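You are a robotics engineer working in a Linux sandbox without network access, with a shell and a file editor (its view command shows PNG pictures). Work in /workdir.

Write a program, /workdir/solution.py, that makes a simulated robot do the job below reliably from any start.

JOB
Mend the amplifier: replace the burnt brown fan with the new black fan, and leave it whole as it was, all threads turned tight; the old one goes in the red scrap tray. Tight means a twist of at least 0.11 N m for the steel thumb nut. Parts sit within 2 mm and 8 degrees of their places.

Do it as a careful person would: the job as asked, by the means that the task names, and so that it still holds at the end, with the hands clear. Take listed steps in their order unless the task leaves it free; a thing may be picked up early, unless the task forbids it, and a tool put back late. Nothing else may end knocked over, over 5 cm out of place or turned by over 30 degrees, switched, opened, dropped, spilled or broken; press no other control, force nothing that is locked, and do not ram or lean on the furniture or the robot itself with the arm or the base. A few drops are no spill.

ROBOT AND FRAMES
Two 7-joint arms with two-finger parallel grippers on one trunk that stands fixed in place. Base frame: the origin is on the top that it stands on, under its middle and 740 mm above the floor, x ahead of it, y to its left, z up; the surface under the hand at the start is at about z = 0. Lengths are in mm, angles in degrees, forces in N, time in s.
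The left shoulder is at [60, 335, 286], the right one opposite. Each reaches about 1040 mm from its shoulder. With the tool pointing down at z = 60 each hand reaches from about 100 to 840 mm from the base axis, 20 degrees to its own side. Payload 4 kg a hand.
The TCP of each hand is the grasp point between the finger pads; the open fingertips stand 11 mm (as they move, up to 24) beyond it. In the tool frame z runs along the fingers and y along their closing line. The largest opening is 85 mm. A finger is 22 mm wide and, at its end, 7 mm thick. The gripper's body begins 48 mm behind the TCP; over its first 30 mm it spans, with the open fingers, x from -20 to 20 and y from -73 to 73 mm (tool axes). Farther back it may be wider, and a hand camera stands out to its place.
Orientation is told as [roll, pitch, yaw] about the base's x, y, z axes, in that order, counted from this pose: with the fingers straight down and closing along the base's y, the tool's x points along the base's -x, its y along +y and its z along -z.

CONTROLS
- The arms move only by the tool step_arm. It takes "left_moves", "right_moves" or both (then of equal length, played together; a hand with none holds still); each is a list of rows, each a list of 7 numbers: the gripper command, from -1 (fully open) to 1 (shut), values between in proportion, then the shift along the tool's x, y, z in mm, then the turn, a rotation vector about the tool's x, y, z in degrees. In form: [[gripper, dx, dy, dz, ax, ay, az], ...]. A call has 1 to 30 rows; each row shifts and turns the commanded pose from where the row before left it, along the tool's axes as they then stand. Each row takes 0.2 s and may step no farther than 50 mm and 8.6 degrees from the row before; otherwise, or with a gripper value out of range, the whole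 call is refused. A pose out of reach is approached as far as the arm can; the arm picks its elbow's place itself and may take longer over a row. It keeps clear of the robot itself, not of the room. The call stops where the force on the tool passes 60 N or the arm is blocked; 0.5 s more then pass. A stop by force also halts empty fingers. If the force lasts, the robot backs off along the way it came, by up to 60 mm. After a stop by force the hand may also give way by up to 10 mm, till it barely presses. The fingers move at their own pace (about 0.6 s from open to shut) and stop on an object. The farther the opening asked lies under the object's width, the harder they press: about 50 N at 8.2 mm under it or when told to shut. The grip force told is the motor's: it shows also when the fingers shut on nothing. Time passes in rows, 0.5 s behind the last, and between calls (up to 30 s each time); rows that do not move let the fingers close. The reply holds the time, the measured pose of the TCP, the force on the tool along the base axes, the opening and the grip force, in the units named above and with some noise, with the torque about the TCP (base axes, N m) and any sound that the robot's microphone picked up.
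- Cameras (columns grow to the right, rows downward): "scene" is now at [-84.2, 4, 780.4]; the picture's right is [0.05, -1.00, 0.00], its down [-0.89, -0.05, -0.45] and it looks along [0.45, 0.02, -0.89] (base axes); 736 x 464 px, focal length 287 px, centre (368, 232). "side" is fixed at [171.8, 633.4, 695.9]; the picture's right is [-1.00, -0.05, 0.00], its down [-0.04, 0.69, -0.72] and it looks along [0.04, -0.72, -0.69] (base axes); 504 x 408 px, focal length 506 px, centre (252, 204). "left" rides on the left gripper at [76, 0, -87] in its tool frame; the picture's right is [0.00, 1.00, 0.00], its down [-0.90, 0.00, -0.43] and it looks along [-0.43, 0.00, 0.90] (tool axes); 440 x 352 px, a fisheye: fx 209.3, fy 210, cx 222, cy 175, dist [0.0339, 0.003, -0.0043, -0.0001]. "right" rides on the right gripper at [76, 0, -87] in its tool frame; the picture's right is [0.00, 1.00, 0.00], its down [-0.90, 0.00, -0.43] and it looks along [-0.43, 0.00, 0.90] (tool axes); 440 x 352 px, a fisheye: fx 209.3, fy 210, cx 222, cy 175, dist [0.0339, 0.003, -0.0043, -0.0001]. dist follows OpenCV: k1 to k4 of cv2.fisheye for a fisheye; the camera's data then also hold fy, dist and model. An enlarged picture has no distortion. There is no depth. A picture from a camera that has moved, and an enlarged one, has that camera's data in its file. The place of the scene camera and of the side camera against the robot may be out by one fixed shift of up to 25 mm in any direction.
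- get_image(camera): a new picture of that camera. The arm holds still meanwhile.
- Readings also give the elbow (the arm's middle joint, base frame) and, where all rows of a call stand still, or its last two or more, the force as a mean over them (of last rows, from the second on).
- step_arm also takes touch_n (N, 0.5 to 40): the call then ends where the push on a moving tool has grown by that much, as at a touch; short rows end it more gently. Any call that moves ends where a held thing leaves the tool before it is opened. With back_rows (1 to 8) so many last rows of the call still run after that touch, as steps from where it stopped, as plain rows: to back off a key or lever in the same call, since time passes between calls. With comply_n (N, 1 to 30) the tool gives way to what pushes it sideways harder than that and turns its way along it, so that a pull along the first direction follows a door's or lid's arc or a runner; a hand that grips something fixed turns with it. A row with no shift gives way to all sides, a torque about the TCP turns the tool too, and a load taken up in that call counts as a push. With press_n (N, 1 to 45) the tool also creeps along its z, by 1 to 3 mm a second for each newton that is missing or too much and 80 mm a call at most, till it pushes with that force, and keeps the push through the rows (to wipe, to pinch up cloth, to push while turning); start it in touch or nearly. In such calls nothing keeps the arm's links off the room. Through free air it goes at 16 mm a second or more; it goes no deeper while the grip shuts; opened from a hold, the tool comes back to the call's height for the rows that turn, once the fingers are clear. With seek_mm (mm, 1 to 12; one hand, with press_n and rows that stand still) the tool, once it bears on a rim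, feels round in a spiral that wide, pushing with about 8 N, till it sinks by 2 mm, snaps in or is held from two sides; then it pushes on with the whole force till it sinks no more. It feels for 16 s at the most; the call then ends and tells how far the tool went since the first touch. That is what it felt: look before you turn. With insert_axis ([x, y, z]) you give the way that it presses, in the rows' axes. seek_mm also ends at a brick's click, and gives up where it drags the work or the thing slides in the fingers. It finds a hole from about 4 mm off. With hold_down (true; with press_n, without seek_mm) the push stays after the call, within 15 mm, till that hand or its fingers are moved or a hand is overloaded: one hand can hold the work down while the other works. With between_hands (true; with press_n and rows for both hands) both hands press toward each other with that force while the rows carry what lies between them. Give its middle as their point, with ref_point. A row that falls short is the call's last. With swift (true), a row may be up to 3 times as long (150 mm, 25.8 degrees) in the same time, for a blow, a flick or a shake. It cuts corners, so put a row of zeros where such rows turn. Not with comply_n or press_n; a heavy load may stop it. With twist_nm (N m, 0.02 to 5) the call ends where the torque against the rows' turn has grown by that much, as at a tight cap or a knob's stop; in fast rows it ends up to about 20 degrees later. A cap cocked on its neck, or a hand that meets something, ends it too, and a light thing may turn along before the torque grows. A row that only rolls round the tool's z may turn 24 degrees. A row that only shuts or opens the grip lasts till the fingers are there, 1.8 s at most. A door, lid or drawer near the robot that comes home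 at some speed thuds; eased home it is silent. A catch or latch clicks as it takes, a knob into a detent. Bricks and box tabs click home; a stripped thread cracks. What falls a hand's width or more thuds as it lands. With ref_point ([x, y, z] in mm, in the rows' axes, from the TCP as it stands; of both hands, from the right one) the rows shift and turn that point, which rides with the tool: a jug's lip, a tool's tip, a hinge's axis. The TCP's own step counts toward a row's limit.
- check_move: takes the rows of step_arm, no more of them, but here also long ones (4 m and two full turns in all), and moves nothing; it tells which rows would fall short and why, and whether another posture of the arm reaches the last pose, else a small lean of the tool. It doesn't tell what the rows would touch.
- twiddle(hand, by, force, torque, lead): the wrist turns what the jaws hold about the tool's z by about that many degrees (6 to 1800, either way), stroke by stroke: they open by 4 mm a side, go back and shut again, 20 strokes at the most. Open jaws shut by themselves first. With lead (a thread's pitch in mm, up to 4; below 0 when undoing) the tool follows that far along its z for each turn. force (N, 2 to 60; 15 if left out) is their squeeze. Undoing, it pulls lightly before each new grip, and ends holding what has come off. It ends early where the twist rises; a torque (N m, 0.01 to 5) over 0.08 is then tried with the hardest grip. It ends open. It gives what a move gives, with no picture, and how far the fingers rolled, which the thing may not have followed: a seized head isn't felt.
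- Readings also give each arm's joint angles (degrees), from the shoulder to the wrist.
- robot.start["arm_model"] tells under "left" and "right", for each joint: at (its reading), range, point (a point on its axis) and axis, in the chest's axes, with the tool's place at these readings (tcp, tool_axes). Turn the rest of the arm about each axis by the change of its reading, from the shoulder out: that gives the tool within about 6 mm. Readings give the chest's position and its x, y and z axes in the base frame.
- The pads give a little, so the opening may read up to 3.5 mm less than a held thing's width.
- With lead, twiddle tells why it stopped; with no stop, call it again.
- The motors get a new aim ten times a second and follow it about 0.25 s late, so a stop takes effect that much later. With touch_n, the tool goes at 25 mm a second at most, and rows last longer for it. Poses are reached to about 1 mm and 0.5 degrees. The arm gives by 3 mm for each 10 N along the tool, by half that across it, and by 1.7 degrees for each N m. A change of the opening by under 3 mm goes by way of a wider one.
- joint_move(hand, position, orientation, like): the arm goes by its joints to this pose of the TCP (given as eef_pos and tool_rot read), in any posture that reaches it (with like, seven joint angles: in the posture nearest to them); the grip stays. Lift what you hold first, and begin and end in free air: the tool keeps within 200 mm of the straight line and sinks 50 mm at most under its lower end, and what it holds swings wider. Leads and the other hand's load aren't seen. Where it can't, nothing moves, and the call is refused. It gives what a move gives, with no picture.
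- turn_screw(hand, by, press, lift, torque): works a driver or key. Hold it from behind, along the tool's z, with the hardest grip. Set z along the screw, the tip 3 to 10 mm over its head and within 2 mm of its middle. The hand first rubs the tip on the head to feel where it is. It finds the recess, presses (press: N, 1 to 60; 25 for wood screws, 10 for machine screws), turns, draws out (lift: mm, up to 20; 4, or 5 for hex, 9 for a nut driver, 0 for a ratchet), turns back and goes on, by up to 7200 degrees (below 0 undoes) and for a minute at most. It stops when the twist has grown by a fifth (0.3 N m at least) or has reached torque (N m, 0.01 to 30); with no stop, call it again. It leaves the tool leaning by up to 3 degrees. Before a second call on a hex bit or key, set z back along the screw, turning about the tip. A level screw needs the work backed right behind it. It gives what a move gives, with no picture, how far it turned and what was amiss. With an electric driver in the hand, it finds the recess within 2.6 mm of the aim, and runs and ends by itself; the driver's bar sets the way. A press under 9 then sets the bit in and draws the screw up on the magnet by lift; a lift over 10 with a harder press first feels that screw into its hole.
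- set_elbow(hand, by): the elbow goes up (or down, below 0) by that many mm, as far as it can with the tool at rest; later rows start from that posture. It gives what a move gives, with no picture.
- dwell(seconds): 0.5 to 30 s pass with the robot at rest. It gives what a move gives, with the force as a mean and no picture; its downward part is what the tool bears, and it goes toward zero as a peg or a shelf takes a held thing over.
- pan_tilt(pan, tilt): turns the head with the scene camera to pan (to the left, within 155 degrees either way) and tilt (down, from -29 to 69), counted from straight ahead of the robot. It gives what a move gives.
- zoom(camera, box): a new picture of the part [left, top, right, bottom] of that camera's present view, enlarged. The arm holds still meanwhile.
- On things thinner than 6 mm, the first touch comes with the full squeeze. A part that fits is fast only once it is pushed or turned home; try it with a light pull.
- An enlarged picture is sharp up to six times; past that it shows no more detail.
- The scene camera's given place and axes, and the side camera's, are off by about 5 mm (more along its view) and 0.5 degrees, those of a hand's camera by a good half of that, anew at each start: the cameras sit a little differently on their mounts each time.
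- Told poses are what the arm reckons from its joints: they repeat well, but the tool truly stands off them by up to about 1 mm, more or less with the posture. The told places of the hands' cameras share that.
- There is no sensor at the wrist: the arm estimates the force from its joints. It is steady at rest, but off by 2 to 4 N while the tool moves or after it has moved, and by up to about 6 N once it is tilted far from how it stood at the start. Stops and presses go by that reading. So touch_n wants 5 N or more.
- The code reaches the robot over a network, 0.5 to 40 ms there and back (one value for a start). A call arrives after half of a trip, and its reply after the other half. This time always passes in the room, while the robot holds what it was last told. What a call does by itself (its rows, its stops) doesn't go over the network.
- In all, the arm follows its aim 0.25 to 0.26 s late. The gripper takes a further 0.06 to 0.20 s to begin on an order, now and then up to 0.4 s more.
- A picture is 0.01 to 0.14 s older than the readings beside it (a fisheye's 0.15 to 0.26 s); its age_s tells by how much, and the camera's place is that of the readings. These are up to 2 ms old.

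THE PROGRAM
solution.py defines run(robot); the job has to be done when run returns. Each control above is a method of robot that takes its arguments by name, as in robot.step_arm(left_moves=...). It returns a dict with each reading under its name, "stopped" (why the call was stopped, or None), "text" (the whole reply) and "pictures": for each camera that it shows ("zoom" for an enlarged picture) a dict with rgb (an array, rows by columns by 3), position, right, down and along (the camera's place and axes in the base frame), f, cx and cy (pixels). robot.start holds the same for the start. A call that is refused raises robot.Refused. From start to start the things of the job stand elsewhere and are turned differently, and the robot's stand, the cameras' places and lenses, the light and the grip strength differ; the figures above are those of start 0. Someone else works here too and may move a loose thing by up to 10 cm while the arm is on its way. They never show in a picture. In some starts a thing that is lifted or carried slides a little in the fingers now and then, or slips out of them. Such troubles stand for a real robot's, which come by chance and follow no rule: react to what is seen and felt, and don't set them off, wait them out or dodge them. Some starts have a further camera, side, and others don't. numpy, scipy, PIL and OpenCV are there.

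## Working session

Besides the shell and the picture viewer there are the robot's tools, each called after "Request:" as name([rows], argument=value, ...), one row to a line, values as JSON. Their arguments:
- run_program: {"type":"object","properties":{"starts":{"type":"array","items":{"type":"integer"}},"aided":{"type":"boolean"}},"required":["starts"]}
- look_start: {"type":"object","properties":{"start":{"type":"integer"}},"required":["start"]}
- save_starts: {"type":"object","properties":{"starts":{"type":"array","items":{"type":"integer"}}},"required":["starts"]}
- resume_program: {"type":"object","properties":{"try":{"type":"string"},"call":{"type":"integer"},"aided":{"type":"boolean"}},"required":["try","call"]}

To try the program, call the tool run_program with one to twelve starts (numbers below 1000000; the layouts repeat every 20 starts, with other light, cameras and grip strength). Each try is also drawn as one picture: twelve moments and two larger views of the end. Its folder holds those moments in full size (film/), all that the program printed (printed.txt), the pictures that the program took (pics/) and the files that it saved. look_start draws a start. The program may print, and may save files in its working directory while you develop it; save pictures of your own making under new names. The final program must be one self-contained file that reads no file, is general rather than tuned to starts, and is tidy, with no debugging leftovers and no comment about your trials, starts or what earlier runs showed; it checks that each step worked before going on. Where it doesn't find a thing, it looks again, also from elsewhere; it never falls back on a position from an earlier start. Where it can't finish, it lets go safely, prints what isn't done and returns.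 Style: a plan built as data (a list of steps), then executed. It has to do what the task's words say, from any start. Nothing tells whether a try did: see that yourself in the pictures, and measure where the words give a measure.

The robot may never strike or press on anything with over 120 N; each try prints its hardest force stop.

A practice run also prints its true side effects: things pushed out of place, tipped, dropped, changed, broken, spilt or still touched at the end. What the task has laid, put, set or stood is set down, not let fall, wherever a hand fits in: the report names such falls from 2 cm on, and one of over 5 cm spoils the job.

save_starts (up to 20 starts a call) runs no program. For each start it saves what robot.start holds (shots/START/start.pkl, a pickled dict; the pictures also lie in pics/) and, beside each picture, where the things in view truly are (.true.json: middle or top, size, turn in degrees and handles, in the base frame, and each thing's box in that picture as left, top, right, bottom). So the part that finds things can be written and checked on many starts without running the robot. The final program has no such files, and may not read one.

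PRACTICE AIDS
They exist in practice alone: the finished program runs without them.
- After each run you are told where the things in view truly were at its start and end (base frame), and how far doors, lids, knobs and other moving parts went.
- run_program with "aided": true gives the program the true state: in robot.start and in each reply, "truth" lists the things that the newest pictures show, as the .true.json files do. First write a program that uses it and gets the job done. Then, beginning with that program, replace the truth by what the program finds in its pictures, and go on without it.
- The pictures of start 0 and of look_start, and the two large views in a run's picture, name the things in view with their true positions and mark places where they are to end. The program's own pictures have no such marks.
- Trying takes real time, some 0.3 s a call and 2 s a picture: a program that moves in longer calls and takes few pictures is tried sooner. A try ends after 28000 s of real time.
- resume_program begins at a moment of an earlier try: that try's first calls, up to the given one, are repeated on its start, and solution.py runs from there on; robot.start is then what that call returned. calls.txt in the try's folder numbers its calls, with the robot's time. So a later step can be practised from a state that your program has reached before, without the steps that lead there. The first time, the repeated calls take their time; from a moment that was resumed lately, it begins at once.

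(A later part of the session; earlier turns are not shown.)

```bash
cd /workdir; cat > show.sh <<'E'
#!/bin/bash
grep -v '^\.\.\.\.' /workdir/runs/$1/printed.txt | sed -e 's/  */ /g' -e 's/amplifier/amp/' -e 's/score //' -e 's/(true tilt \([0-9]*\))/tt\1/' -e 's/\[ /[/g' | cut -c1-${2:-200}
E
chmod +x show.sh; ./show.sh 015_start2 | sed -n '/fit the new fan/,$p' | head -75; ./show.sh 015_start0 | head -8
```

```text
== fit the new fan #154 296s
 #156 298s new fan 0.95 at [427.16 115.81 27.23] yaw 12.7 tilt 0.1 ERR [1.14 -0.2 0.23] yaw -0.3 tt0
 #160 303s new fan 0.97 at [426.76 115.98 26.31] yaw 12.7 tilt 0.3 ERR [0.7 -0.04 -0.69] yaw -0.3 tt0
 settle 3: [-0.33 0.84 -0.07] [-0.04 0.08 0.35] -> [-0.3 -0.39 -0.37] [0.06 -0.02 -0.25] j [65.1, 53.0, 28.3, 76.9, -26.9, 56.8, -18.6]
 #169 315s amp 0.99 at [331.31 -81.84 44.51] yaw -0.7 tilt 0.1 ERR [1.3 -0.84 -0.49] yaw -0.7 tt0
 #170 315s new fan HELD 0.80 at [281.75 -81.76 116.96] yaw 5.1 tilt 0.5 inhand [-0.1 0.49 -13.34] [-0.13 0.41] ERR [0.81 -0.71 -1.04] yaw 0.1 tt1
 settle 3: [0.01 0.21 0.85] [0.13 0.09 0.05] -> [-0.21 0.41 -0.25] [0.13 0.09 0.05] j [69.7, 27.1, 37.4, 117.9, -24.3, 43.1, -17.5]
 #176 325s new fan short -0.05
 #180 328s amp 1.00 at [331.24 -81.95 44.84] yaw -0.7 tilt 0.1 ERR [1.23 -0.94 -0.16] yaw -0.7 tt0
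 #181 328s new fan 0.97 at [331.27 -82.01 64.75] yaw -0.6 tilt 0.1 ERR [1.25 -1.01 -0.25] yaw -0.6 tt0
== put the guard back #181 328s
 #183 330s guard 1.00 at [416.15 18.18 14.56] yaw -0.7 tilt 0.2 ERR [1.13 0.18 -0.44] yaw -0.7 tt0
 #187 334s guard 0.95 at [416.61 18.16 14.23] yaw -0.7 tilt 0.3 ERR [1.59 0.16 -0.77] yaw -0.7 tt0
 settle 3: [0.25 0.5 0.06] [-0.16 -0.02 0.04] -> [0.06 -0.3 -0.44] [-0.16 -0.02 0.04] j [62.7, 46.9, 30.1, 95.7, -30.6, 46.1, -19.3]
 #196 344s amp 1.00 at [330.77 -82.59 44.6 ] yaw -0.8 tilt 0.2 ERR [0.76 -1.59 -0.4 ] yaw -0.8 tt0
 #197 344s guard HELD 0.89 at [281.51 -82.34 115.31] yaw 5.3 tilt 0.1 inhand [-0.29 0.44 -14.19] [-0.16 0.04] ERR [1.5 -0.34 -0.69] yaw -0.7 tt0
 settle 0: [-0.19 0.2 0.19] [-0.04 -0.14 -0.04] -> [-0.19 0.2 0.19] [-0.04 -0.14 -0.04] j [68.9, 28.0, 35.8, 119.1, -24.9, 40.3, -17.6]
 #200 351s guard short 0.41
 #204 354s amp 1.00 at [331.07 -81.7 44.88] yaw -0.7 tilt 0.1 ERR [1.07 -0.7 -0.12] yaw -0.7 tt0
 #205 354s guard 0.97 at [330.97 -82.08 72.71] yaw -0.7 tilt 0.4 ERR [0.94 -0.07 -0.29] yaw -0.7 tt0
== screw the first nut tight #205 354s
 #207 356s first nut 0.55 at [344.11 26.98 26.43] yaw -11.3 tilt 0.0 ERR [1.11 -1.03 1.43] yaw -11.3 tt0
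 #211 361s first nut 0.60 at [344.93 27.94 26.43] yaw -11.3 tilt 0.0 ERR [1.93 -0.06 1.43] yaw -11.3 tt0
 settle 3: [0.53 -0.58 0.14] [-0.3 0.19 -0.2 ] -> [0.39 -0.57 0.03] [0.1 0.49 -0.2 ] j [63.7, 39.9, 19.0, 103.4, -19.0, 40.3, 14.7]
 #225 377s amp 1.00 at [331.9 -81.8 44.67] yaw -0.9 tilt 0.4 ERR [1.9 -0.81 -0.33] yaw -0.9 tt0
 #226 377s first nut HELD 0.72 at [362.34 -86.13 119.98] yaw 30.7 tilt 1.3 inhand [1.2 -0.11 -10.12] [0.07 1.23] ERR [1.13 -0.08 -0.02] yaw -0.3 tt0
 #227 377s first nut HELD 0.67 at [362.71 -86.1 119.35] yaw 30.7 tilt 1.4 inhand [1.56 -0.02 -10.75] [0.12 1.26] ERR [1.51 -0.05 -0.65] yaw -0.3 tt0
Trying to screw the first nut tight: the first nut had shifted in the fingers.
== screw the first nut tight #235 388s
 #237 390s first nut 0.49 at [345.73 23.63 24.39] yaw 31.0 tilt 0.0 ERR [2.73 0.63 -0.61] yaw -0.0 tt0
 #241 395s first nut 0.52 at [344.66 23.13 24.39] yaw 31.0 tilt 0.0 ERR [1.66 0.13 -0.61] yaw -0.0 tt0
 settle 0: [-0.24 0.06 0.49] [-0. 0. 0.19] -> [-0.24 0.06 0.49] [-0. 0. 0.19] j [47.9, 39.3, -4.4, 103.8, 4.5, 37.1, 65.9]
 #253 411s amp 1.00 at [331.82 -81.11 44.67] yaw -0.8 tilt 0.3 ERR [1.82 -0.12 -0.33] yaw -0.8 tt0
 #254 411s first nut HELD 0.73 at [362.39 -86.1 119.71] yaw 138.4 tilt 1.0 inhand [1.36 0.08 -10.49] [0.01 1.15] ERR [1.24 -0.09 -0.29] yaw -31.6 tt0
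 #255 411s first nut HELD 0.75 at [362.56 -86.13 119.47] yaw 138.4 tilt 1.1 inhand [1.54 0.08 -10.74] [-0.03 1.33] ERR [1.38 -0.11 -0.53] yaw -31.6 tt0
Trying to screw the first nut tight: the first nut had shifted in the fingers.
== screw the first nut tight #263 422s
 #265 424s first nut 0.47 at [331.93 25.8 24.7 ] yaw 138.2 tilt 0.0 ERR [0.93 -0.2 -0.3 ] yaw -30.8 tt0
 #269 429s first nut 0.46 at [330.89 24.9 24.69] yaw 138.2 tilt 0.0 ERR [-0.11 -1.1 -0.31] yaw -30.8 tt0
 settle 3: [0.88 0.42 0.51] [0.09 0. -0.2 ] -> [0.82 -0.03 -0.2 ] [0.09 0.2 -0.4 ] j [15.4, 59.9, -66.0, 103.5, 62.7, 62.9, 18.0]
 #284 448s amp 1.00 at [331.47 -80.68 44.11] yaw -0.8 tilt 0.5 ERR [1.48 0.3 -0.89] yaw -0.8 tt0
 #285 448s first nut HELD 0.73 at [362.11 -84.63 118.93] yaw 136.2 tilt 1.3 inhand [1.08 -0.3 -10.57] [0.85 1.23] ERR [0.96 -0.5 -0.07] yaw 10.2 tt0
 settle 3: [-0.73 -0.52 0.44] [0.1 0.1 -0.18] -> [-0.32 -0.03 0.04] [-0. 0.1 -0.08] j [-6.7, 48.0, -71.9, 115.6, 54.6, 60.3, 76.2]
 #291 456s first nut short 0.66
 #310 547s twiddle: fingers rolled: 122.0 | strokes: 3 | stopped: the twist at the wrist rose to the torque asked for
 #314 550s amp 1.00 at [333.94 -81.45 44.65] yaw -5.4 tilt 0.4 ERR [0.93 -0.46 -0.35] yaw -0.4 tt0
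 #320 558s first nut proud 0.15
== screw the second nut tight #320 558s
 #322 560s second nut 0.57 at [329.55 -191.25 24.84] yaw -2.8 tilt 0.0 ERR [0.55 -0.25 -0.16] yaw 7.2 tt0
 #326 564s second nut 0.60 at [329.76 -191.9 24.82] yaw -2.8 tilt 0.0 ERR [0.76 -0.91 -0.18] yaw 7.2 tt0
 settle 0: [-0.15 0.02 0.65] [-0.1 0.1 0.1] -> [-0.15 0.02 0.65] [-0.1 0.1 0.1] j [53.3, 31.0, 35.3, 133.2, -41.3, 26.9, -46.7]
 #338 581s amp 1.00 at [334.53 -80.74 45.26] yaw -5.5 tilt 0.5 ERR [1.54 0.25 0.26] yaw -0.5 tt0
 #339 581s second nut HELD 0.69 at [365.94 -85.72 120.67] yaw 142.4 tilt 1.3 inhand [1.48 -0.17 -9.83] [0.33 1.31] ERR [0.77 0.38 -0.33] yaw 9.4 tt1
 #340 581s second nut HELD 0.72 at [366.18 -85.77 120.34] yaw 142.4 tilt 1.4 inhand [1.72 -0.17 -10.16] [0.25 1.49] ERR [1.98 -0.68 0.34] yaw 9.4 tt1
Trying to screw the second nut tight: the second nut had shifted in the fingers.
== screw the second nut tight #348 593s
 #350 594s second nut 0.44 at [340.1 24.27 24.98] yaw 142.3 tilt 0.0 ERR [1.1 0.27 -0.02] yaw 9.3 tt0
 #355 600s second nut 0.45 at [339.95 23.79 24.97] yaw 142.3 tilt 0.0 ERR [0.95 -0.21 -0.03] yaw 9.3 tt0
 settle 3: [-0.47 0.09 -0.12] [0.3 0.01 -0.1 ] -> [0.05 -0.23 0.98] [0.1 0.21 -0.3 ] j [33.8, 42.5, -27.1, 103.5, 28.1, 41.0, 36.1]
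 #370 619s amp 1.00 at [334.39 -80.48 45.09] yaw -5.4 tilt 0.7 ERR [1.4 0.51 0.09] yaw -0.4 tt0
 #371 619s second nut HELD 0.71 at [366.33 -85.78 119.31] yaw 147.3 tilt 1.1 inhand [1.14 -0.04 -11.1 ] [0.28 1.2 ] ERR [1.17 0.28 0.31] yaw -32.7 tt0
 #372 619s second nut HELD 0.72 at [366.66 -85.83 118.86] yaw 147.3 tilt 1.3 inhand [1.48 -0.03 -11.55] [0.41 1.38] ERR [1.48 0.26 -0.14] yaw -32.7 tt0
Trying to screw the second nut tight: the second nut had shifted in the fingers.
== screw the second nut tight #380 631s
 #382 632s second nut 0.36 at [337.96 23.93 25.19] yaw 147.4 tilt 0.0 ERR [1.96 -0.08 0.19] yaw -33.6 tt0
 #386 634s second nut 0.36 at [352.27 -29.03 25.1 ] yaw 0.0 tilt 0.0 ERR [16.27 -53.03 0.1 ] yaw -1.0 tt0
 #388 636s second nut 0.26 at [315. -47.45 25.1 ] yaw -0.0 tilt 0.0 ERR [-21. -71.45 0.1 ] yaw -1.0 tt0
 #392 639s second nut 0.41 at [337.94 24.55 25.1 ] yaw 0.0 tilt 0.0 ERR [1.94 0.55 0.1 ] yaw -1.0 tt0
 #397 645s second nut 0.46 at [337.63 24.36 25.1 ] yaw -0.0 tilt 0.0 ERR [1.63 0.36 0.1 ] yaw -1.0 tt0
 settle 3: [0.97 0.72 -0.39] [0.4 -0.2 0.1] -> [0.89 0.43 0. ] [-0.1 -0. 0.1] j [40.2, 40.2, -17.4, 104.2, 18.3, 38.3, 36.6]
 #412 665s amp 1.00 at [334.19 -81.4 44.98] yaw -5.5 tilt 0.9 ERR [1.21 -0.43 -0.02] yaw -0.5 tt0
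 #413 665s second nut HELD 0.70 at [365.35 -85.17 119.84] yaw 154.1 tilt 1.3 inhand [1.56 -0.08 -10.06] [0.27 1.41] ERR [1.18 -0.07 -0.15] yaw -1.9 tt0
 #414 665s second nut HELD 0.70 at [365.49 -85.15 119.54] yaw 154.1 tilt 1.4 inhand [1.69 -0.04 -10.36] [0.29 1.59] ERR [1.29 -0.05 -0.45] yaw -1.9 tt0
Trying to screw the second nut tight: the second nut had shifted in the fingers.
== screw the second nut tight #422 676s
== find the things #0 0s
 #6 9s amp 0.50 at [333.78 12.21 42.72] yaw -90.1 tilt 0.4 ERR [4.77 -7.78 -2.28] yaw -0.1 tt0
 #10 11s amp 0.60 at [333.74 10.84 34.88] yaw 89.9 tilt 1.6 ERR [4.72 -9.21 -10.12] yaw -0.1 tt0
 #12 12s guard 0.33 at [334.5 19.98 62.03] yaw 99.2 tilt 4.2 ERR [5.43 -0.31 -10.96] yaw 9.2 tt0
Trying to find the things: the guard wasn't seen from all sides.
== find the things #14 15s
 #18 17s amp 0.49 at [333.54 11.83 43.08] yaw -90.0 tilt 0.3 ERR [4.55 -8.17 -1.92] yaw 0.0 tt0
 #22 19s amp 0.59 at [334.37 10.9 37.27] yaw 90.0 tilt 1.0 ERR [5.37 -9.13 -7.73] yaw -0.0 tt0
```

```bash
cd /workdir; ls; wc -l src/*.py tail.py; cat src/a_geom.py src/b_view.py
```

```text
__pycache__
base.py
build.sh
dev.py
e1.py
e2.py
e3.py
e4.py
e5.py
e6.py
e7.py
e8.py
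e9.py
mont.py
pics
rect.py
runs
shots
show.sh
solution.py
src
start0
sub.py
t1.py
t2.py
tab.py
tab2.py
tail.py
v
   69 src/a_geom.py
  263 src/b_view.py
   96 src/c_things.py
  192 src/d_hand.py
  553 src/e_job.py
   48 src/f_plan.py
   59 tail.py
 1280 total
from dataclasses import dataclass

import numpy as np
import cv2
from scipy.ndimage import map_coordinates
from scipy.optimize import least_squares
from scipy.spatial.transform import Rotation

# ---------------------------------------------------------------- rigid poses (4 x 4, mm)

UP = np.array([0.0, 0.0, 1.0])
POINTING_DOWN = np.diag([-1.0, 1.0, -1.0])


def turn(rotvec):
    """Rotation matrix of a rotation vector given in degrees."""
    return cv2.Rodrigues(np.radians(np.asarray(rotvec, float)))[0]


def rotvec(R):
    return Rotation.from_matrix(R).as_rotvec(degrees=True)


def pose(p=(0, 0, 0), R=np.eye(3)):
    T = np.eye(4)
    T[:3, :3], T[:3, 3] = R, p
    return T


def level(p, yaw=0.0):
    return pose(p, turn([0, 0, yaw]))


def raised(T, by):
    return pose(T[:3, 3] + by * UP, T[:3, :3])


def inverse(T):
    return pose(-T[:3, :3].T @ T[:3, 3], T[:3, :3].T)


def apply(T, points):
    return np.asarray(points, float) @ T[:3, :3].T + T[:3, 3]


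def yaw_of(T):
    return np.degrees(np.arctan2(T[1, 0] - T[0, 1], T[0, 0] + T[1, 1]))


def lean_of(T):
    """The rotation vector that tips the vertical onto the frame's z."""
    return unit(np.cross(UP, T[:3, 2])) * tilt_of(T)


def tilt_of(T):
    return np.degrees(np.arccos(np.clip(T[2, 2], -1, 1)))


def wrap(angle, period=360.0):
    return (angle + period / 2) % period - period / 2


def unit(v):
    return v / np.maximum(np.linalg.norm(v, axis=-1, keepdims=True), 1e-9)


def apart(a, b):
    """Horizontal distance of two points."""
    return float(np.hypot(a[0] - b[0], a[1] - b[1]))


# ---------------------------------------------------------------- pictures

CHANNELS = {
    "light": lambda c: c.mean(2),
    "blue": lambda c: c[..., 2] - c[..., :2].max(2),
    "red": lambda c: c[..., 0] - c[..., 1:].max(2),
    "yellow": lambda c: c[..., :2].mean(2) - c[..., 2],
}
DARK = 25.0  # added to a brightness before it divides a contrast


class View:
    """A picture with its camera; `mount` corrects the camera's told place."""

    def __init__(self, picture, mount=np.eye(4), hidden_by=()):
        self.rgb = cv2.GaussianBlur(np.asarray(picture["rgb"], np.float32), (0, 0), 0.7)
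        axes = np.array([picture["right"], picture["down"], picture["along"]], float).T
        self.told = pose(picture["position"], Rotation.from_matrix(axes).as_matrix())
        self.camera = self.told @ mount
        self.eye = self.camera[:3, 3]
        self.focal = np.array([picture["f"], picture.get("fy", picture["f"])], float)
        self.centre = np.array([picture["cx"], picture["cy"]], float) - 0.5
        self.size = np.array(self.rgb.shape[1::-1])
        self.fisheye = picture["dist"] if picture.get("model") == "fisheye" else None
        self.hidden_by = list(hidden_by)
        self.channels = {name: make(self.rgb) for name, make in CHANNELS.items()}

    def project(self, points):
        c = (np.asarray(points, float) - self.eye) @ self.camera[:3, :3]
        if self.fisheye is None:
            flat = c[..., :2] / np.maximum(c[..., 2:], 1.0)
        else:
            angle = np.arctan2(np.linalg.norm(c[..., :2], axis=-1, keepdims=True), c[..., 2:])
            bent = angle * (1 + sum(k * angle ** (2 * i + 2) for i, k in enumerate(self.fisheye)))
            flat = unit(c[..., :2]) * np.where(angle < 1.05, bent, 9.0)
        return self.centre + self.focal * flat

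    def shows(self, pixels, margin=0.0):
        return ((pixels >= margin) & (pixels <= self.size - 1 - margin)).all(-1)

    def pixel_size(self, point):
        return np.linalg.norm(self.eye - point) / self.focal[0]

    def plan(self, middle, half, cell):
        """The picture laid out on the level plane through `middle`.

        Gives the cells' points, which of them are seen, their colours and each channel's relative slope.
        """
        ticks = np.arange(-np.ceil(half / cell), np.ceil(half / cell) + 1) * cell
        x, y = np.meshgrid(ticks, ticks)
        points = np.asarray(middle, float) + np.stack([x, y, 0 * x], -1)
        pixels = self.project(points).astype(np.float32)
        seen = self.shows(pixels) & ~blocked(self.eye, points.reshape(-1, 3), self.hidden_by).reshape(x.shape)
        rgb = cv2.GaussianBlur(self.rgb, (0, 0), max(0.3, 0.5 * cell / self.pixel_size(middle)))
        rgb = cv2.remap(rgb, pixels, None, cv2.INTER_LINEAR, borderMode=cv2.BORDER_REPLICATE)
        light = cv2.GaussianBlur(rgb.mean(2), (0, 0), 1.0) + DARK
        slopes = {name: (cv2.Sobel(make(rgb), -1, 1, 0) + 1j * cv2.Sobel(make(rgb), -1, 0, 1)) * seen / (4 * light)
                  for name, make in CHANNELS.items()}
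        return points, seen, rgb, slopes


def box_distance(points, box):
    """Distance of points from a box (pose, low corner, high corner); negative inside it."""
    T, low, high = box
    local = apply(inverse(T), points)
    beyond = np.maximum(low - local, local - high)
    return np.linalg.norm(np.maximum(beyond, 0), axis=-1) + np.minimum(beyond.max(-1), 0)


def blocked(eye, points, boxes):
    """Which points lie behind one of the boxes, seen from eye."""
    hidden = np.zeros(len(points), bool)
    for T, low, high in boxes:
        back = inverse(T)
        start = apply(back, points)
        ray = apply(back, eye) - start
        ray[np.abs(ray) < 1e-9] = 1e-9
        a, b = (np.asarray(low) - start) / ray, (np.asarray(high) - start) / ray
        enter, leave = np.minimum(a, b).max(1), np.maximum(a, b).min(1)
        hidden |= (enter < leave) & (leave > 0) & (enter < 1)
    return hidden


# ---------------------------------------------------------------- finding edge models in pictures

class Edges:
    """Points along level edges of a part, with their outward directions.

    sign: how the channel changes going outward (0: either way).
    wall: the height of the wall below the edge; where that wall faces the camera, the
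    outline is its foot (a wall of None hides the point there instead).
    """

    def __init__(self, outline, z, channel, sign, wall=0.0):
        points, outward = outline
        self.points = np.c_[points, np.full(len(points), float(z))]
        self.outward = np.c_[outward, np.zeros(len(points))]
        self.channel, self.sign, self.wall = channel, sign, wall

    def seen_from(self, eye):
        """Points, directions along the edge and directions across it, in the part's frame."""
        points = self.points.copy()
        facing = ((eye - points) * self.outward).sum(1) > 0
        keep = ~facing if self.wall is None else np.ones(len(points), bool)
        points[facing, 2] -= self.wall or 0.0
        return points[keep], np.cross(UP, self.outward[keep]), self.outward[keep]


class Drum:
    """The outline of a cylinder about the part's z, and the rim of the end that faces the camera."""

    sign = 0

    def __init__(self, radius, top, bottom, channel):
        self.radius, self.ends, self.channel = radius, (top, bottom), channel
        self.outward = np.c_[circle(1.0, int(5 * radius))[1], np.zeros(int(5 * radius))]
        self.points = self.outward * radius + UP * bottom

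    def seen_from(self, eye):
        pieces = []
        wall_faces = self.outward @ eye > self.radius
        for z, face in zip(self.ends, (UP, -UP)):
            outward = self.outward[wall_faces | ((eye[2] - z) * face[2] > 0)]
            across = unit(outward - np.outer(outward @ unit(eye), unit(eye)))
            pieces.append((outward * self.radius + UP * z, np.cross(UP, outward), across))
        if np.hypot(*eye[:2]) > 2 * self.radius:
            heights = np.linspace(*self.ends, 8)[1:-1]
            for side in (-1, 1):
                angle = np.arctan2(eye[1], eye[0]) + side * np.arccos(self.radius / np.hypot(*eye[:2]))
                outward = np.tile([np.cos(angle), np.sin(angle), 0.0], (len(heights), 1))
                pieces.append((outward * self.radius + np.outer(heights, UP), 0 * outward + UP, outward))
        return joined(pieces)


def circle(radius, count, centre=(0, 0), inward=False, bars=0.0):
    angle = (np.arange(count) + 0.5) * 2 * np.pi / count
    outward = np.c_[np.cos(angle), np.sin(angle)]
    keep = np.abs(outward * radius).min(1) >= bars
    return (outward * radius + centre)[keep], (-outward if inward else outward)[keep]


def rectangle(half_x, half_y, corner, pitch=2.5):
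    points, outward = [], []
    for axis, (across, along) in enumerate([(half_x, half_y), (half_y, half_x)]):
        for side in (-1, 1):
            for t in np.linspace(corner - along, along - corner, int(2 * (along - corner) / pitch) + 1):
                points.append(np.roll([side * across, t], axis))
                outward.append(np.roll([side, 0.0], axis))
    return np.array(points), np.array(outward)


def joined(outlines):
    return tuple(np.concatenate(part) for part in zip(*outlines))


def search(view, model, turns, middle, radius, count=1):
    """The poses around `middle`, at its height, at which the model's edges best match the picture.

    turns: the orientations to try. Gives (merit, pose) pairs, the best first.
    """
    middle = np.asarray(middle, float)
    cell = max(1.0, 0.8 * view.pixel_size(middle))
    extent = max(np.linalg.norm(edges.points, axis=1).max() for edges in model) + 20
    points, seen, _, slopes = view.plan(middle, radius + extent, cell)
    fields = {}
    for channel, signed in {(edges.channel, edges.sign != 0) for edges in model}:
        slope = slopes[channel] / (np.abs(slopes[channel]) + 0.08)
        slope = slope if signed else slope ** 2 / (np.abs(slope) + 1e-9)
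        fields[channel, signed] = np.fft.fft2(slope)
    ray = view.eye - middle
    best, which = np.full(seen.shape, -1.0), np.zeros(seen.shape, int)
    for i, R in enumerate(turns):
        stencils, total = {key: np.zeros(seen.shape, complex) for key in fields}, 0
        for edges in model:
            local, along, across = (v @ R.T for v in edges.seen_from(ray @ R))
            flat = local + (local - ray) * local[:, 2:] / (ray[2] - local[:, 2:])
            along, across = (v - np.outer(v[:, 2] / ray[2], ray) for v in (along, across))
            normal = 1j * (along[:, 0] + 1j * along[:, 1])
            normal *= np.sign((normal.conj() * (across[:, 0] + 1j * across[:, 1])).real) / (np.abs(normal) + 1e-9)
            column, row = np.round(flat[:, :2] / cell).astype(int).T
            np.add.at(stencils[edges.channel, edges.sign != 0], (row, column),
                      normal * edges.sign if edges.sign else normal ** 2)
            total += len(local)
        merit = np.fft.ifft2(sum(fields[key] * np.fft.fft2(stencils[key]).conj() for key in fields)).real / total
        which[merit > best], best = i, np.maximum(best, merit)
    best[np.linalg.norm(points - middle, axis=-1) > radius] = -1
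    found = []
    for _ in range(count):
        at = np.unravel_index(best.argmax(), best.shape)
        if best[at] > 0:
            found.append((float(best[at]), pose(points[at], turns[which[at]])))
        best[np.linalg.norm(points - points[at], axis=-1) < 0.5 * extent] = -1
    return found


def match_edges(view, model, T, reach, boxes):
    """For each visible model point: the point, the picture's normal, and where the edge really is."""
    found, expected = [np.zeros((0, 8))], 0
    eye = apply(inverse(T), view.eye)
    for edges in model:
        local, along, across = edges.seen_from(eye)
        points = apply(T, local)
        pixels = view.project(points)
        along, across = (view.project(apply(T, local + 0.1 * v)) - pixels for v in (along, across))
        normal = unit(np.c_[along[:, 1], -along[:, 0]])
        per_mm = 10 * (normal * across).sum(1)
        normal *= np.sign(per_mm)[:, None]
        keep = view.shows(pixels, 3) & ~blocked(view.eye, points, boxes) & (np.abs(per_mm) > 0.05)
        if not keep.any():
            continue
        local, pixels, normal, per_mm = local[keep], pixels[keep], normal[keep], np.abs(per_mm[keep])
        expected += len(local)
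        span = max(2.0, reach * float(np.median(per_mm)))
        steps = np.arange(-np.ceil(span) - 1.5, np.ceil(span) + 1.6, 0.5)
        side = np.c_[-normal[:, 1], normal[:, 0]]
        at = (pixels[:, None, None] + steps[:, None, None] * normal[:, None, None]
              + np.array([-1.5, 0, 1.5])[:, None] * side[:, None, None])
        profile, light = (map_coordinates(view.channels[name], [at[..., 1], at[..., 0]], order=1, mode="nearest")
                          .mean(2) for name in (edges.channel, "light"))
        slope = (profile[:, 4:] - profile[:, :-4]) / (light.mean(1, keepdims=True) + DARK)
        slope = slope * edges.sign if edges.sign else np.abs(slope)
        steps = steps[2:-2]
        peak = (slope[:, 1:-1] >= slope[:, :-2]) & (slope[:, 1:-1] >= slope[:, 2:])
        merit = np.sqrt(np.maximum(slope[:, 1:-1], 0)) * peak * np.exp(-0.5 * (steps[1:-1] / span) ** 2)
        best = merit.argmax(1) + 1
        rows = np.arange(len(best))
        before, top, after = slope[rows, best - 1], slope[rows, best], slope[rows, best + 1]
        shift = steps[best] + 0.25 * (before - after) / np.minimum(before - 2 * top + after, -1e-9)
        good = (merit.max(1) > 0) & (top > 0.03)
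        target = (pixels * normal).sum(1) + shift
        found.append(np.c_[local, normal, target, per_mm, np.minimum(top / 0.15, 1.0)][good])
    return np.concatenate(found), expected


def fit(view, model, guess, slack, reaches=(3, 2, 1.2, 0.7, 0.5), own=()):
    """Pose that lays the model's edges on those in the view, and the share of edges that agree.

    slack: how far the pose may be expected to lie from the guess (mm, then degrees, base axes).
    own: boxes in the model's frame that hide parts of it.
    """
    def posed(q):
        return pose(guess[:3, 3] + q[:3], turn(q[3:]) @ guess[:3, :3])

    def misses(q):
        return ((view.project(apply(posed(q), m[:, :3])) * m[:, 3:5]).sum(1) - m[:, 5]) / m[:, 6]

    q, prior = np.zeros(6), np.diag(1.0 / np.square(slack))
    for reach in reaches:
        T = posed(q)
        m, expected = match_edges(view, model, T, reach, view.hidden_by + [(T @ B, *size) for B, *size in own])
        if len(m) < 12:
            return guess, 0.0
        miss = misses(q)
        slopes = np.stack([(misses(q + 0.01 * d) - miss) / 0.01 for d in np.eye(6)], 1)
        step = np.zeros(6)
        for scale in np.array([1.0, 0.6, 0.4, 0.3, 0.25]) * reach:
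            weight = m[:, 7] / (1 + ((miss + slopes @ step) / scale) ** 2) ** 2 / reach ** 2
            step = -np.linalg.solve((slopes.T * weight) @ slopes + prior,
                                    (slopes.T * weight) @ miss + prior @ q)
        q = q + step
    return posed(q), float((np.abs(misses(q)) < 0.3).sum() / max(expected, 40))
```

```bash
cd /workdir; cat src/c_things.py src/d_hand.py
```

```text
# ---------------------------------------------------------------- the things of the job

@dataclass(eq=False)
class Shape:
    """How a kind of thing looks and is held. Its frame lies in the middle of its top face."""
    edges: list
    solids: list            # boxes (low corner, high corner) that it fills
    height: float
    radius: float           # of its outline, seen from above
    symmetry: float         # the turn that leaves it looking the same (0: round)
    agree: float            # the share of its edges that a picture has to confirm
    width: float = 0.0      # between the pads
    depth: float = 0.0      # of the fingertips under its top face
    room: float = 0.0       # the free ground that it and the fingers need around its middle
    slack: tuple = (8, 8, 8, 10, 10, 10)  # how freely a picture may shift (mm) and turn (degrees) it
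    leans: bool = False     # whether it may lie aslant

    @property
    def turns(self):
        return [turn([0, 0, yaw]) for yaw in np.arange(0, self.symmetry or 1, 6)]


HOLES = [(20, -20), (-20, 20), (20, 20), (-20, -20)]
STUDS, STUD_HEIGHT = HOLES[:2], 35.0
PITCH, THREAD_TURN = 0.7, 2200.0  # mm a turn; degrees from the thread's start to the nut's seat
TWIST = 0.16                      # N m: safely over the 0.11 that counts as tight

SQUARE = rectangle(25, 25, 4)
BORES = joined([circle(2.4, 10, hole) for hole in HOLES])
FAN_EDGES = [Edges(circle(23.4, 60), 0, "light", 1), Edges(BORES, 0, "light", 1)]
RINGS = [(3.9, 6.1), (9.35, 11.55), (14.85, 17.05), (19.85, 22.0), (23.35,)]

AMPLIFIER = Shape(
    [Edges(rectangle(34, 39, 4), 0, "blue", -1, 2.0),
     Edges(circle(23, 60, inward=True), 0, "blue", -1, None),
     Edges(joined([circle(3.5, 12, hole) for hole in HOLES[2:]]), 0, "blue", 1)],
    [((-38, -62, -38), (38, 62, -16)), ((-34, -39, -16), (34, 39, -0.5))]
    + [((x - 2, y - 2, 0), (x + 2, y + 2, STUD_HEIGHT)) for x, y in STUDS],
    height=38, radius=52, symmetry=180, agree=0.6)
TRAY = Shape(
    [Edges(rectangle(50, 50, 10), 0, "red", -1, None)],
    [((-50, -50, -22), (50, 50, 0))],
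    height=22, radius=65, symmetry=90, agree=0.5, leans=True)
NEW_FAN = Shape(
    FAN_EDGES + [Edges(circle(9.1, 48), 0, "light", -1), Edges(SQUARE, 0, "light", 0, 20)],
    [((-25, -25, -19.5), (25, 25, -0.5))],
    height=20, radius=34, symmetry=90, agree=0.6, width=50, depth=13, room=50, leans=True)
OLD_FAN = Shape(
    FAN_EDGES + [Edges(circle(9.0, 48), -0.5, "red", 1), Edges(SQUARE, 0, "light", 0, 20)],
    [((-25, -25, -19.5), (25, 25, -0.5))],
    height=20, radius=34, symmetry=90, agree=0.6, width=50, depth=12, room=50, leans=True)
GUARD = Shape(
    [Edges(circle(r, 12 + 4 * int(r / 3), inward=not outer, bars=2), 0, "light", -1)
     for ring in RINGS for outer, r in enumerate(ring)]
    + [Edges(BORES, 0, "light", 1), Edges(SQUARE, 0, "light", 0)],
    [((-25, -25, -7.5), (25, 25, -0.5))],
    height=8, radius=34, symmetry=90, agree=0.7, width=50, depth=6, room=48)
NUT = Shape(
    [Drum(8.6, -1, -11, "light"), Drum(8.6, -1, -11, "yellow")],
    [((-9, -9, -17.5), (9, 9, 0))],
    height=18, radius=12, symmetry=0, agree=0.4, width=17.5, depth=14.5, room=30,
    slack=(4, 4, 0.3, 0.3, 0.3, 0.1))


class Thing:
    """A thing and what is known of its pose: on its own, or relative to what carries it."""

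    def __init__(self, name, shape, seat=None):
        self.name, self.shape = name, shape
        self.seat = seat  # its place in the whole amplifier
        self.carrier = self.relative = None

    def __str__(self):
        return self.name

    @property
    def pose(self):
        return self.relative if self.carrier is None else self.carrier.pose @ self.relative

    @property
    def position(self):
        return self.pose[:3, 3]

    @property
    def boxes(self):
        return [] if self.relative is None else [(self.pose, *solid) for solid in self.shape.solids]

    def place(self, T, carrier=None):
        self.carrier, self.relative = carrier, T if carrier is None else inverse(carrier.pose) @ T

    def like_before(self, T):
        """Of the poses that look the same as T, the one turned least from the known pose."""
        turned = yaw_of(inverse(self.pose) @ T)
        return T @ level((0, 0, 0), (wrap(turned, self.shape.symmetry) if self.shape.symmetry else 0) - turned)


# ---------------------------------------------------------------- a hand

class Trouble(Exception):
    """Something didn't go as it should; the step may be tried again."""


FULLY_OPEN = 85.0
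REACH = (250.0, 700.0)  # horizontal distance from the shoulder, with the fingers down
SPIN_LIMIT = 130.0      # of the wrist's roll from the middle of its range; farther, the elbow swings out
TOUCH = 6.0             # N


def fingertip(gap):
    """How far the fingertips stand beyond the TCP at this opening."""
    return float(np.interp(gap, [0, 10, 18, 26, 38, 50, 58, 72, 85], [24, 24.4, 24.3, 24, 22.8, 21, 19.2, 15.6, 11]))


def hand_outline(gap):
    """Points on the outside of the fingers, the gripper's body and its camera."""
    profile = [(11, 0, 0), (11, 7, 0), (11, 14, 7), (12, 17, 20), (13, 20, 32), (18, 38, 45)]
    fingers = [(x * wide, side * (gap / 2 + out), up - fingertip(gap))
               for wide, out, up in profile for x in (-1, 0, 1) for side in (-1, 1)]
    body = [(x, y, 48) for x in (-20, 0, 20) for y in np.linspace(-73, 73, 13)]
    camera = [(x, y, 74) for x in (-100, -80, -60, -40) for y in (-18, 0, 18)]
    return np.array(fingers + body + camera)


class Hand:
    """One arm. Its frame lies at the TCP with z up the fingers, y along their closing line
    and the camera on the side of -x, so that it is level while the fingers point down."""

    def __init__(self, robot, side):
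        self.robot, self.side, self.reading = robot, side, robot.start
        self.outward = 1 if side == "left" else -1
        self.shoulder = np.add(robot.start["chest position"], robot.start["arm_model"][side]["point"][1])
        self.opening = FULLY_OPEN
        self.load = None
        self.mount = None
        self.lens = View(robot.start["pictures"][side])
        self.lens_place = inverse(self.pose) @ self.lens.told

    @property
    def pose(self):
        angles = self.reading[self.side + "_tool_rot"]
        return pose(self.reading[self.side + "_eef_pos"], Rotation.from_euler("xyz", angles, degrees=True).as_matrix())

    @property
    def position(self):
        return self.pose[:3, 3]

    @property
    def gap(self):
        return self.reading[self.side + "_finger_gap"]

    @property
    def boxes(self):
        """What of the hand can hide things from its camera."""
        half, tip = self.gap / 2, fingertip(self.gap)
        solids = [((-38, -75, 45), (38, 75, 200))]
        for wide, out, low, high in ((12, 15, -1, 40), (20, 42, 30, 75)):
            solids += [((-wide, half - 1, low - tip), (wide, half + out, high - tip)),
                       ((-wide, -half - out, low - tip), (wide, 1 - half, high - tip))]
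        return [(self.pose, *solid) for solid in solids]

    # -- where the arm can go

    def reaches(self, point):
        return REACH[0] <= apart(point, self.shoulder) <= REACH[1]

    def bearing(self, point):
        return np.degrees(np.arctan2(point[1] - self.shoulder[1], point[0] - self.shoulder[0]))

    def spin(self, T):
        """The wrist's roll at this pose: 0 with the camera on the side away from the shoulder."""
        return wrap(yaw_of(T) - self.bearing(T[:3, 3]) - 180)

    def at(self, point, spin):
        return level(point, self.bearing(point) + 180 + spin)

    # -- moving

    def row(self, shift=(0, 0, 0), rotation=(0, 0, 0), opening=None):
        grip = 1 - 2 * (self.opening if opening is None else opening) / FULLY_OPEN
        return [float(v) for v in (grip, *POINTING_DOWN @ shift, *POINTING_DOWN @ rotation)]

    def roll_rows(self, angle, rise=0.0):
        count = int(np.ceil(abs(angle) / 19.5))
        return [self.row((0, 0, rise / count), (0, 0, angle / count))] * count if count else []

    def rows_to(self, target, pace):
        start = self.pose
        shift, lean = target[:3, 3] - start[:3, 3], lean_of(target) - lean_of(start)
        roll = self.spin(target) - self.spin(start) + wrap(self.bearing(target[:3, 3]) - self.bearing(start[:3, 3]))
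        count = int(max(np.linalg.norm(shift) / pace, (abs(roll) + np.linalg.norm(lean)) / 8.4)) + 1
        way = [pose(start[:3, 3] + s * shift, turn(lean_of(start) + s * lean) @ turn([0, 0, yaw_of(start) + s * roll]))
               for s in np.linspace(0, 1, count + 1)]
        steps = [inverse(a) @ b for a, b in zip(way, way[1:])]
        return [self.row(step[:3, 3], rotvec(step[:3, :3])) for step in steps]

    def send(self, rows, **options):
        """Plays the rows; tells whether a stop cut them short."""
        for first in range(0, len(rows), 30):
            self.reading = self.robot.step_arm(**{self.side + "_moves": rows[first:first + 30]}, **options)
            self.check_load()
            if self.reading["stopped"]:
                return True
        return False

    def check_load(self):
        if self.load and self.gap < min(self.load.shape.width, self.load.shape.height) - 4:
            thing, self.load = self.load, None
            thing.place(thing.pose)
            raise Trouble(f"the {thing} slipped out of the fingers")

    def move(self, target, pace=40.0):
        """A straight move through free air."""
        if self.send(self.rows_to(target, pace) + [self.row()]):
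            raise Trouble(f"the {self.side} hand was stopped on its way")
        if np.linalg.norm(self.position - target[:3, 3]) > 8:
            raise Trouble(f"the {self.side} hand didn't get where it should")

    def settle(self, target):
        """Takes out what a move has left of the way."""
        for _ in range(3):
            miss = inverse(self.pose) @ target
            if np.hypot(*apply(miss, -20 * UP)[:2]) < 0.25 and np.linalg.norm(rotvec(miss[:3, :3])) < 0.35:
                break
            self.move(target)

    def feel(self, target, pace=2.0, force=TOUCH):
        """A slow straight move; tells whether it ended at a touch."""
        return self.send(self.rows_to(target, pace), touch_n=force)

    def rise(self, height, pace=30.0):
        if self.position[2] < height - 3:
            self.move(raised(self.pose, height - self.position[2]), pace)

    def travel(self, target, height):
        """Up to that height, across, and down to the target: the last of the way down by feel."""
        self.rise(height)
        across = raised(target, max(0.0, height - target[2, 3]))
        roll = self.spin(across) - self.spin(self.pose)
        if abs(roll) > 50:
            self.send(self.roll_rows(roll))
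        self.move(across, 30.0 if self.load else 45.0)
        drop = across[2, 3] - target[2, 3]
        if drop > 50:
            self.move(raised(target, 35), 20.0)
        if drop > 1 and self.feel(target, 5.0, TOUCH + 4):
            raise Trouble(f"the {self.side} hand met something on its way down")

    def swing_to(self, point, spin):
        """A move by the joints that ends with the elbow up and forward, far from the joints' ends."""
        T = self.at(point, spin)
        like = [-self.outward * self.bearing(point), 20, 0, 90, 0, 70, -self.outward * spin]
        self.reading = self.robot.joint_move(hand=self.side, position=[float(v) for v in point],
                                             orientation=[0.0, 0.0, float(yaw_of(T))], like=[float(v) for v in like])
        if self.reading["stopped"]:
            raise Trouble(f"the {self.side} arm was stopped on its way")

    # -- gripping

    def open(self, opening):
        if self.load:
            self.load.place(self.load.pose)
        self.opening, self.load = min(opening, FULLY_OPEN), None
        self.send([self.row()])

    def shut(self, width):
        """Closes the fingers on something of that width."""
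        self.opening = 0.0
        self.send([self.row()] * 2)
        if abs(self.gap - width) > 3:
            raise Trouble(f"the fingers closed to {self.gap:.0f} mm instead of {width:.0f}")

    # -- looking

    def view(self, picture):
        return View(picture, np.eye(4) if self.mount is None else self.mount, self.boxes)

    def wide_view(self):
        return self.view(self.robot.get_image(camera=self.side)["pictures"][self.side])

    def close_view(self, point, radius):
        self.lens.camera = self.pose @ self.lens_place
        self.lens.eye = self.lens.camera[:3, 3]
        half = np.clip(radius / self.lens.pixel_size(point), 36, 150)
        middle = np.clip(self.lens.project(point), half, self.lens.size - half)
        box = [int(v) for v in (*(middle - half), *(middle + half))]
        return self.view(self.robot.zoom(camera=self.side, box=box)["pictures"]["zoom"])
```

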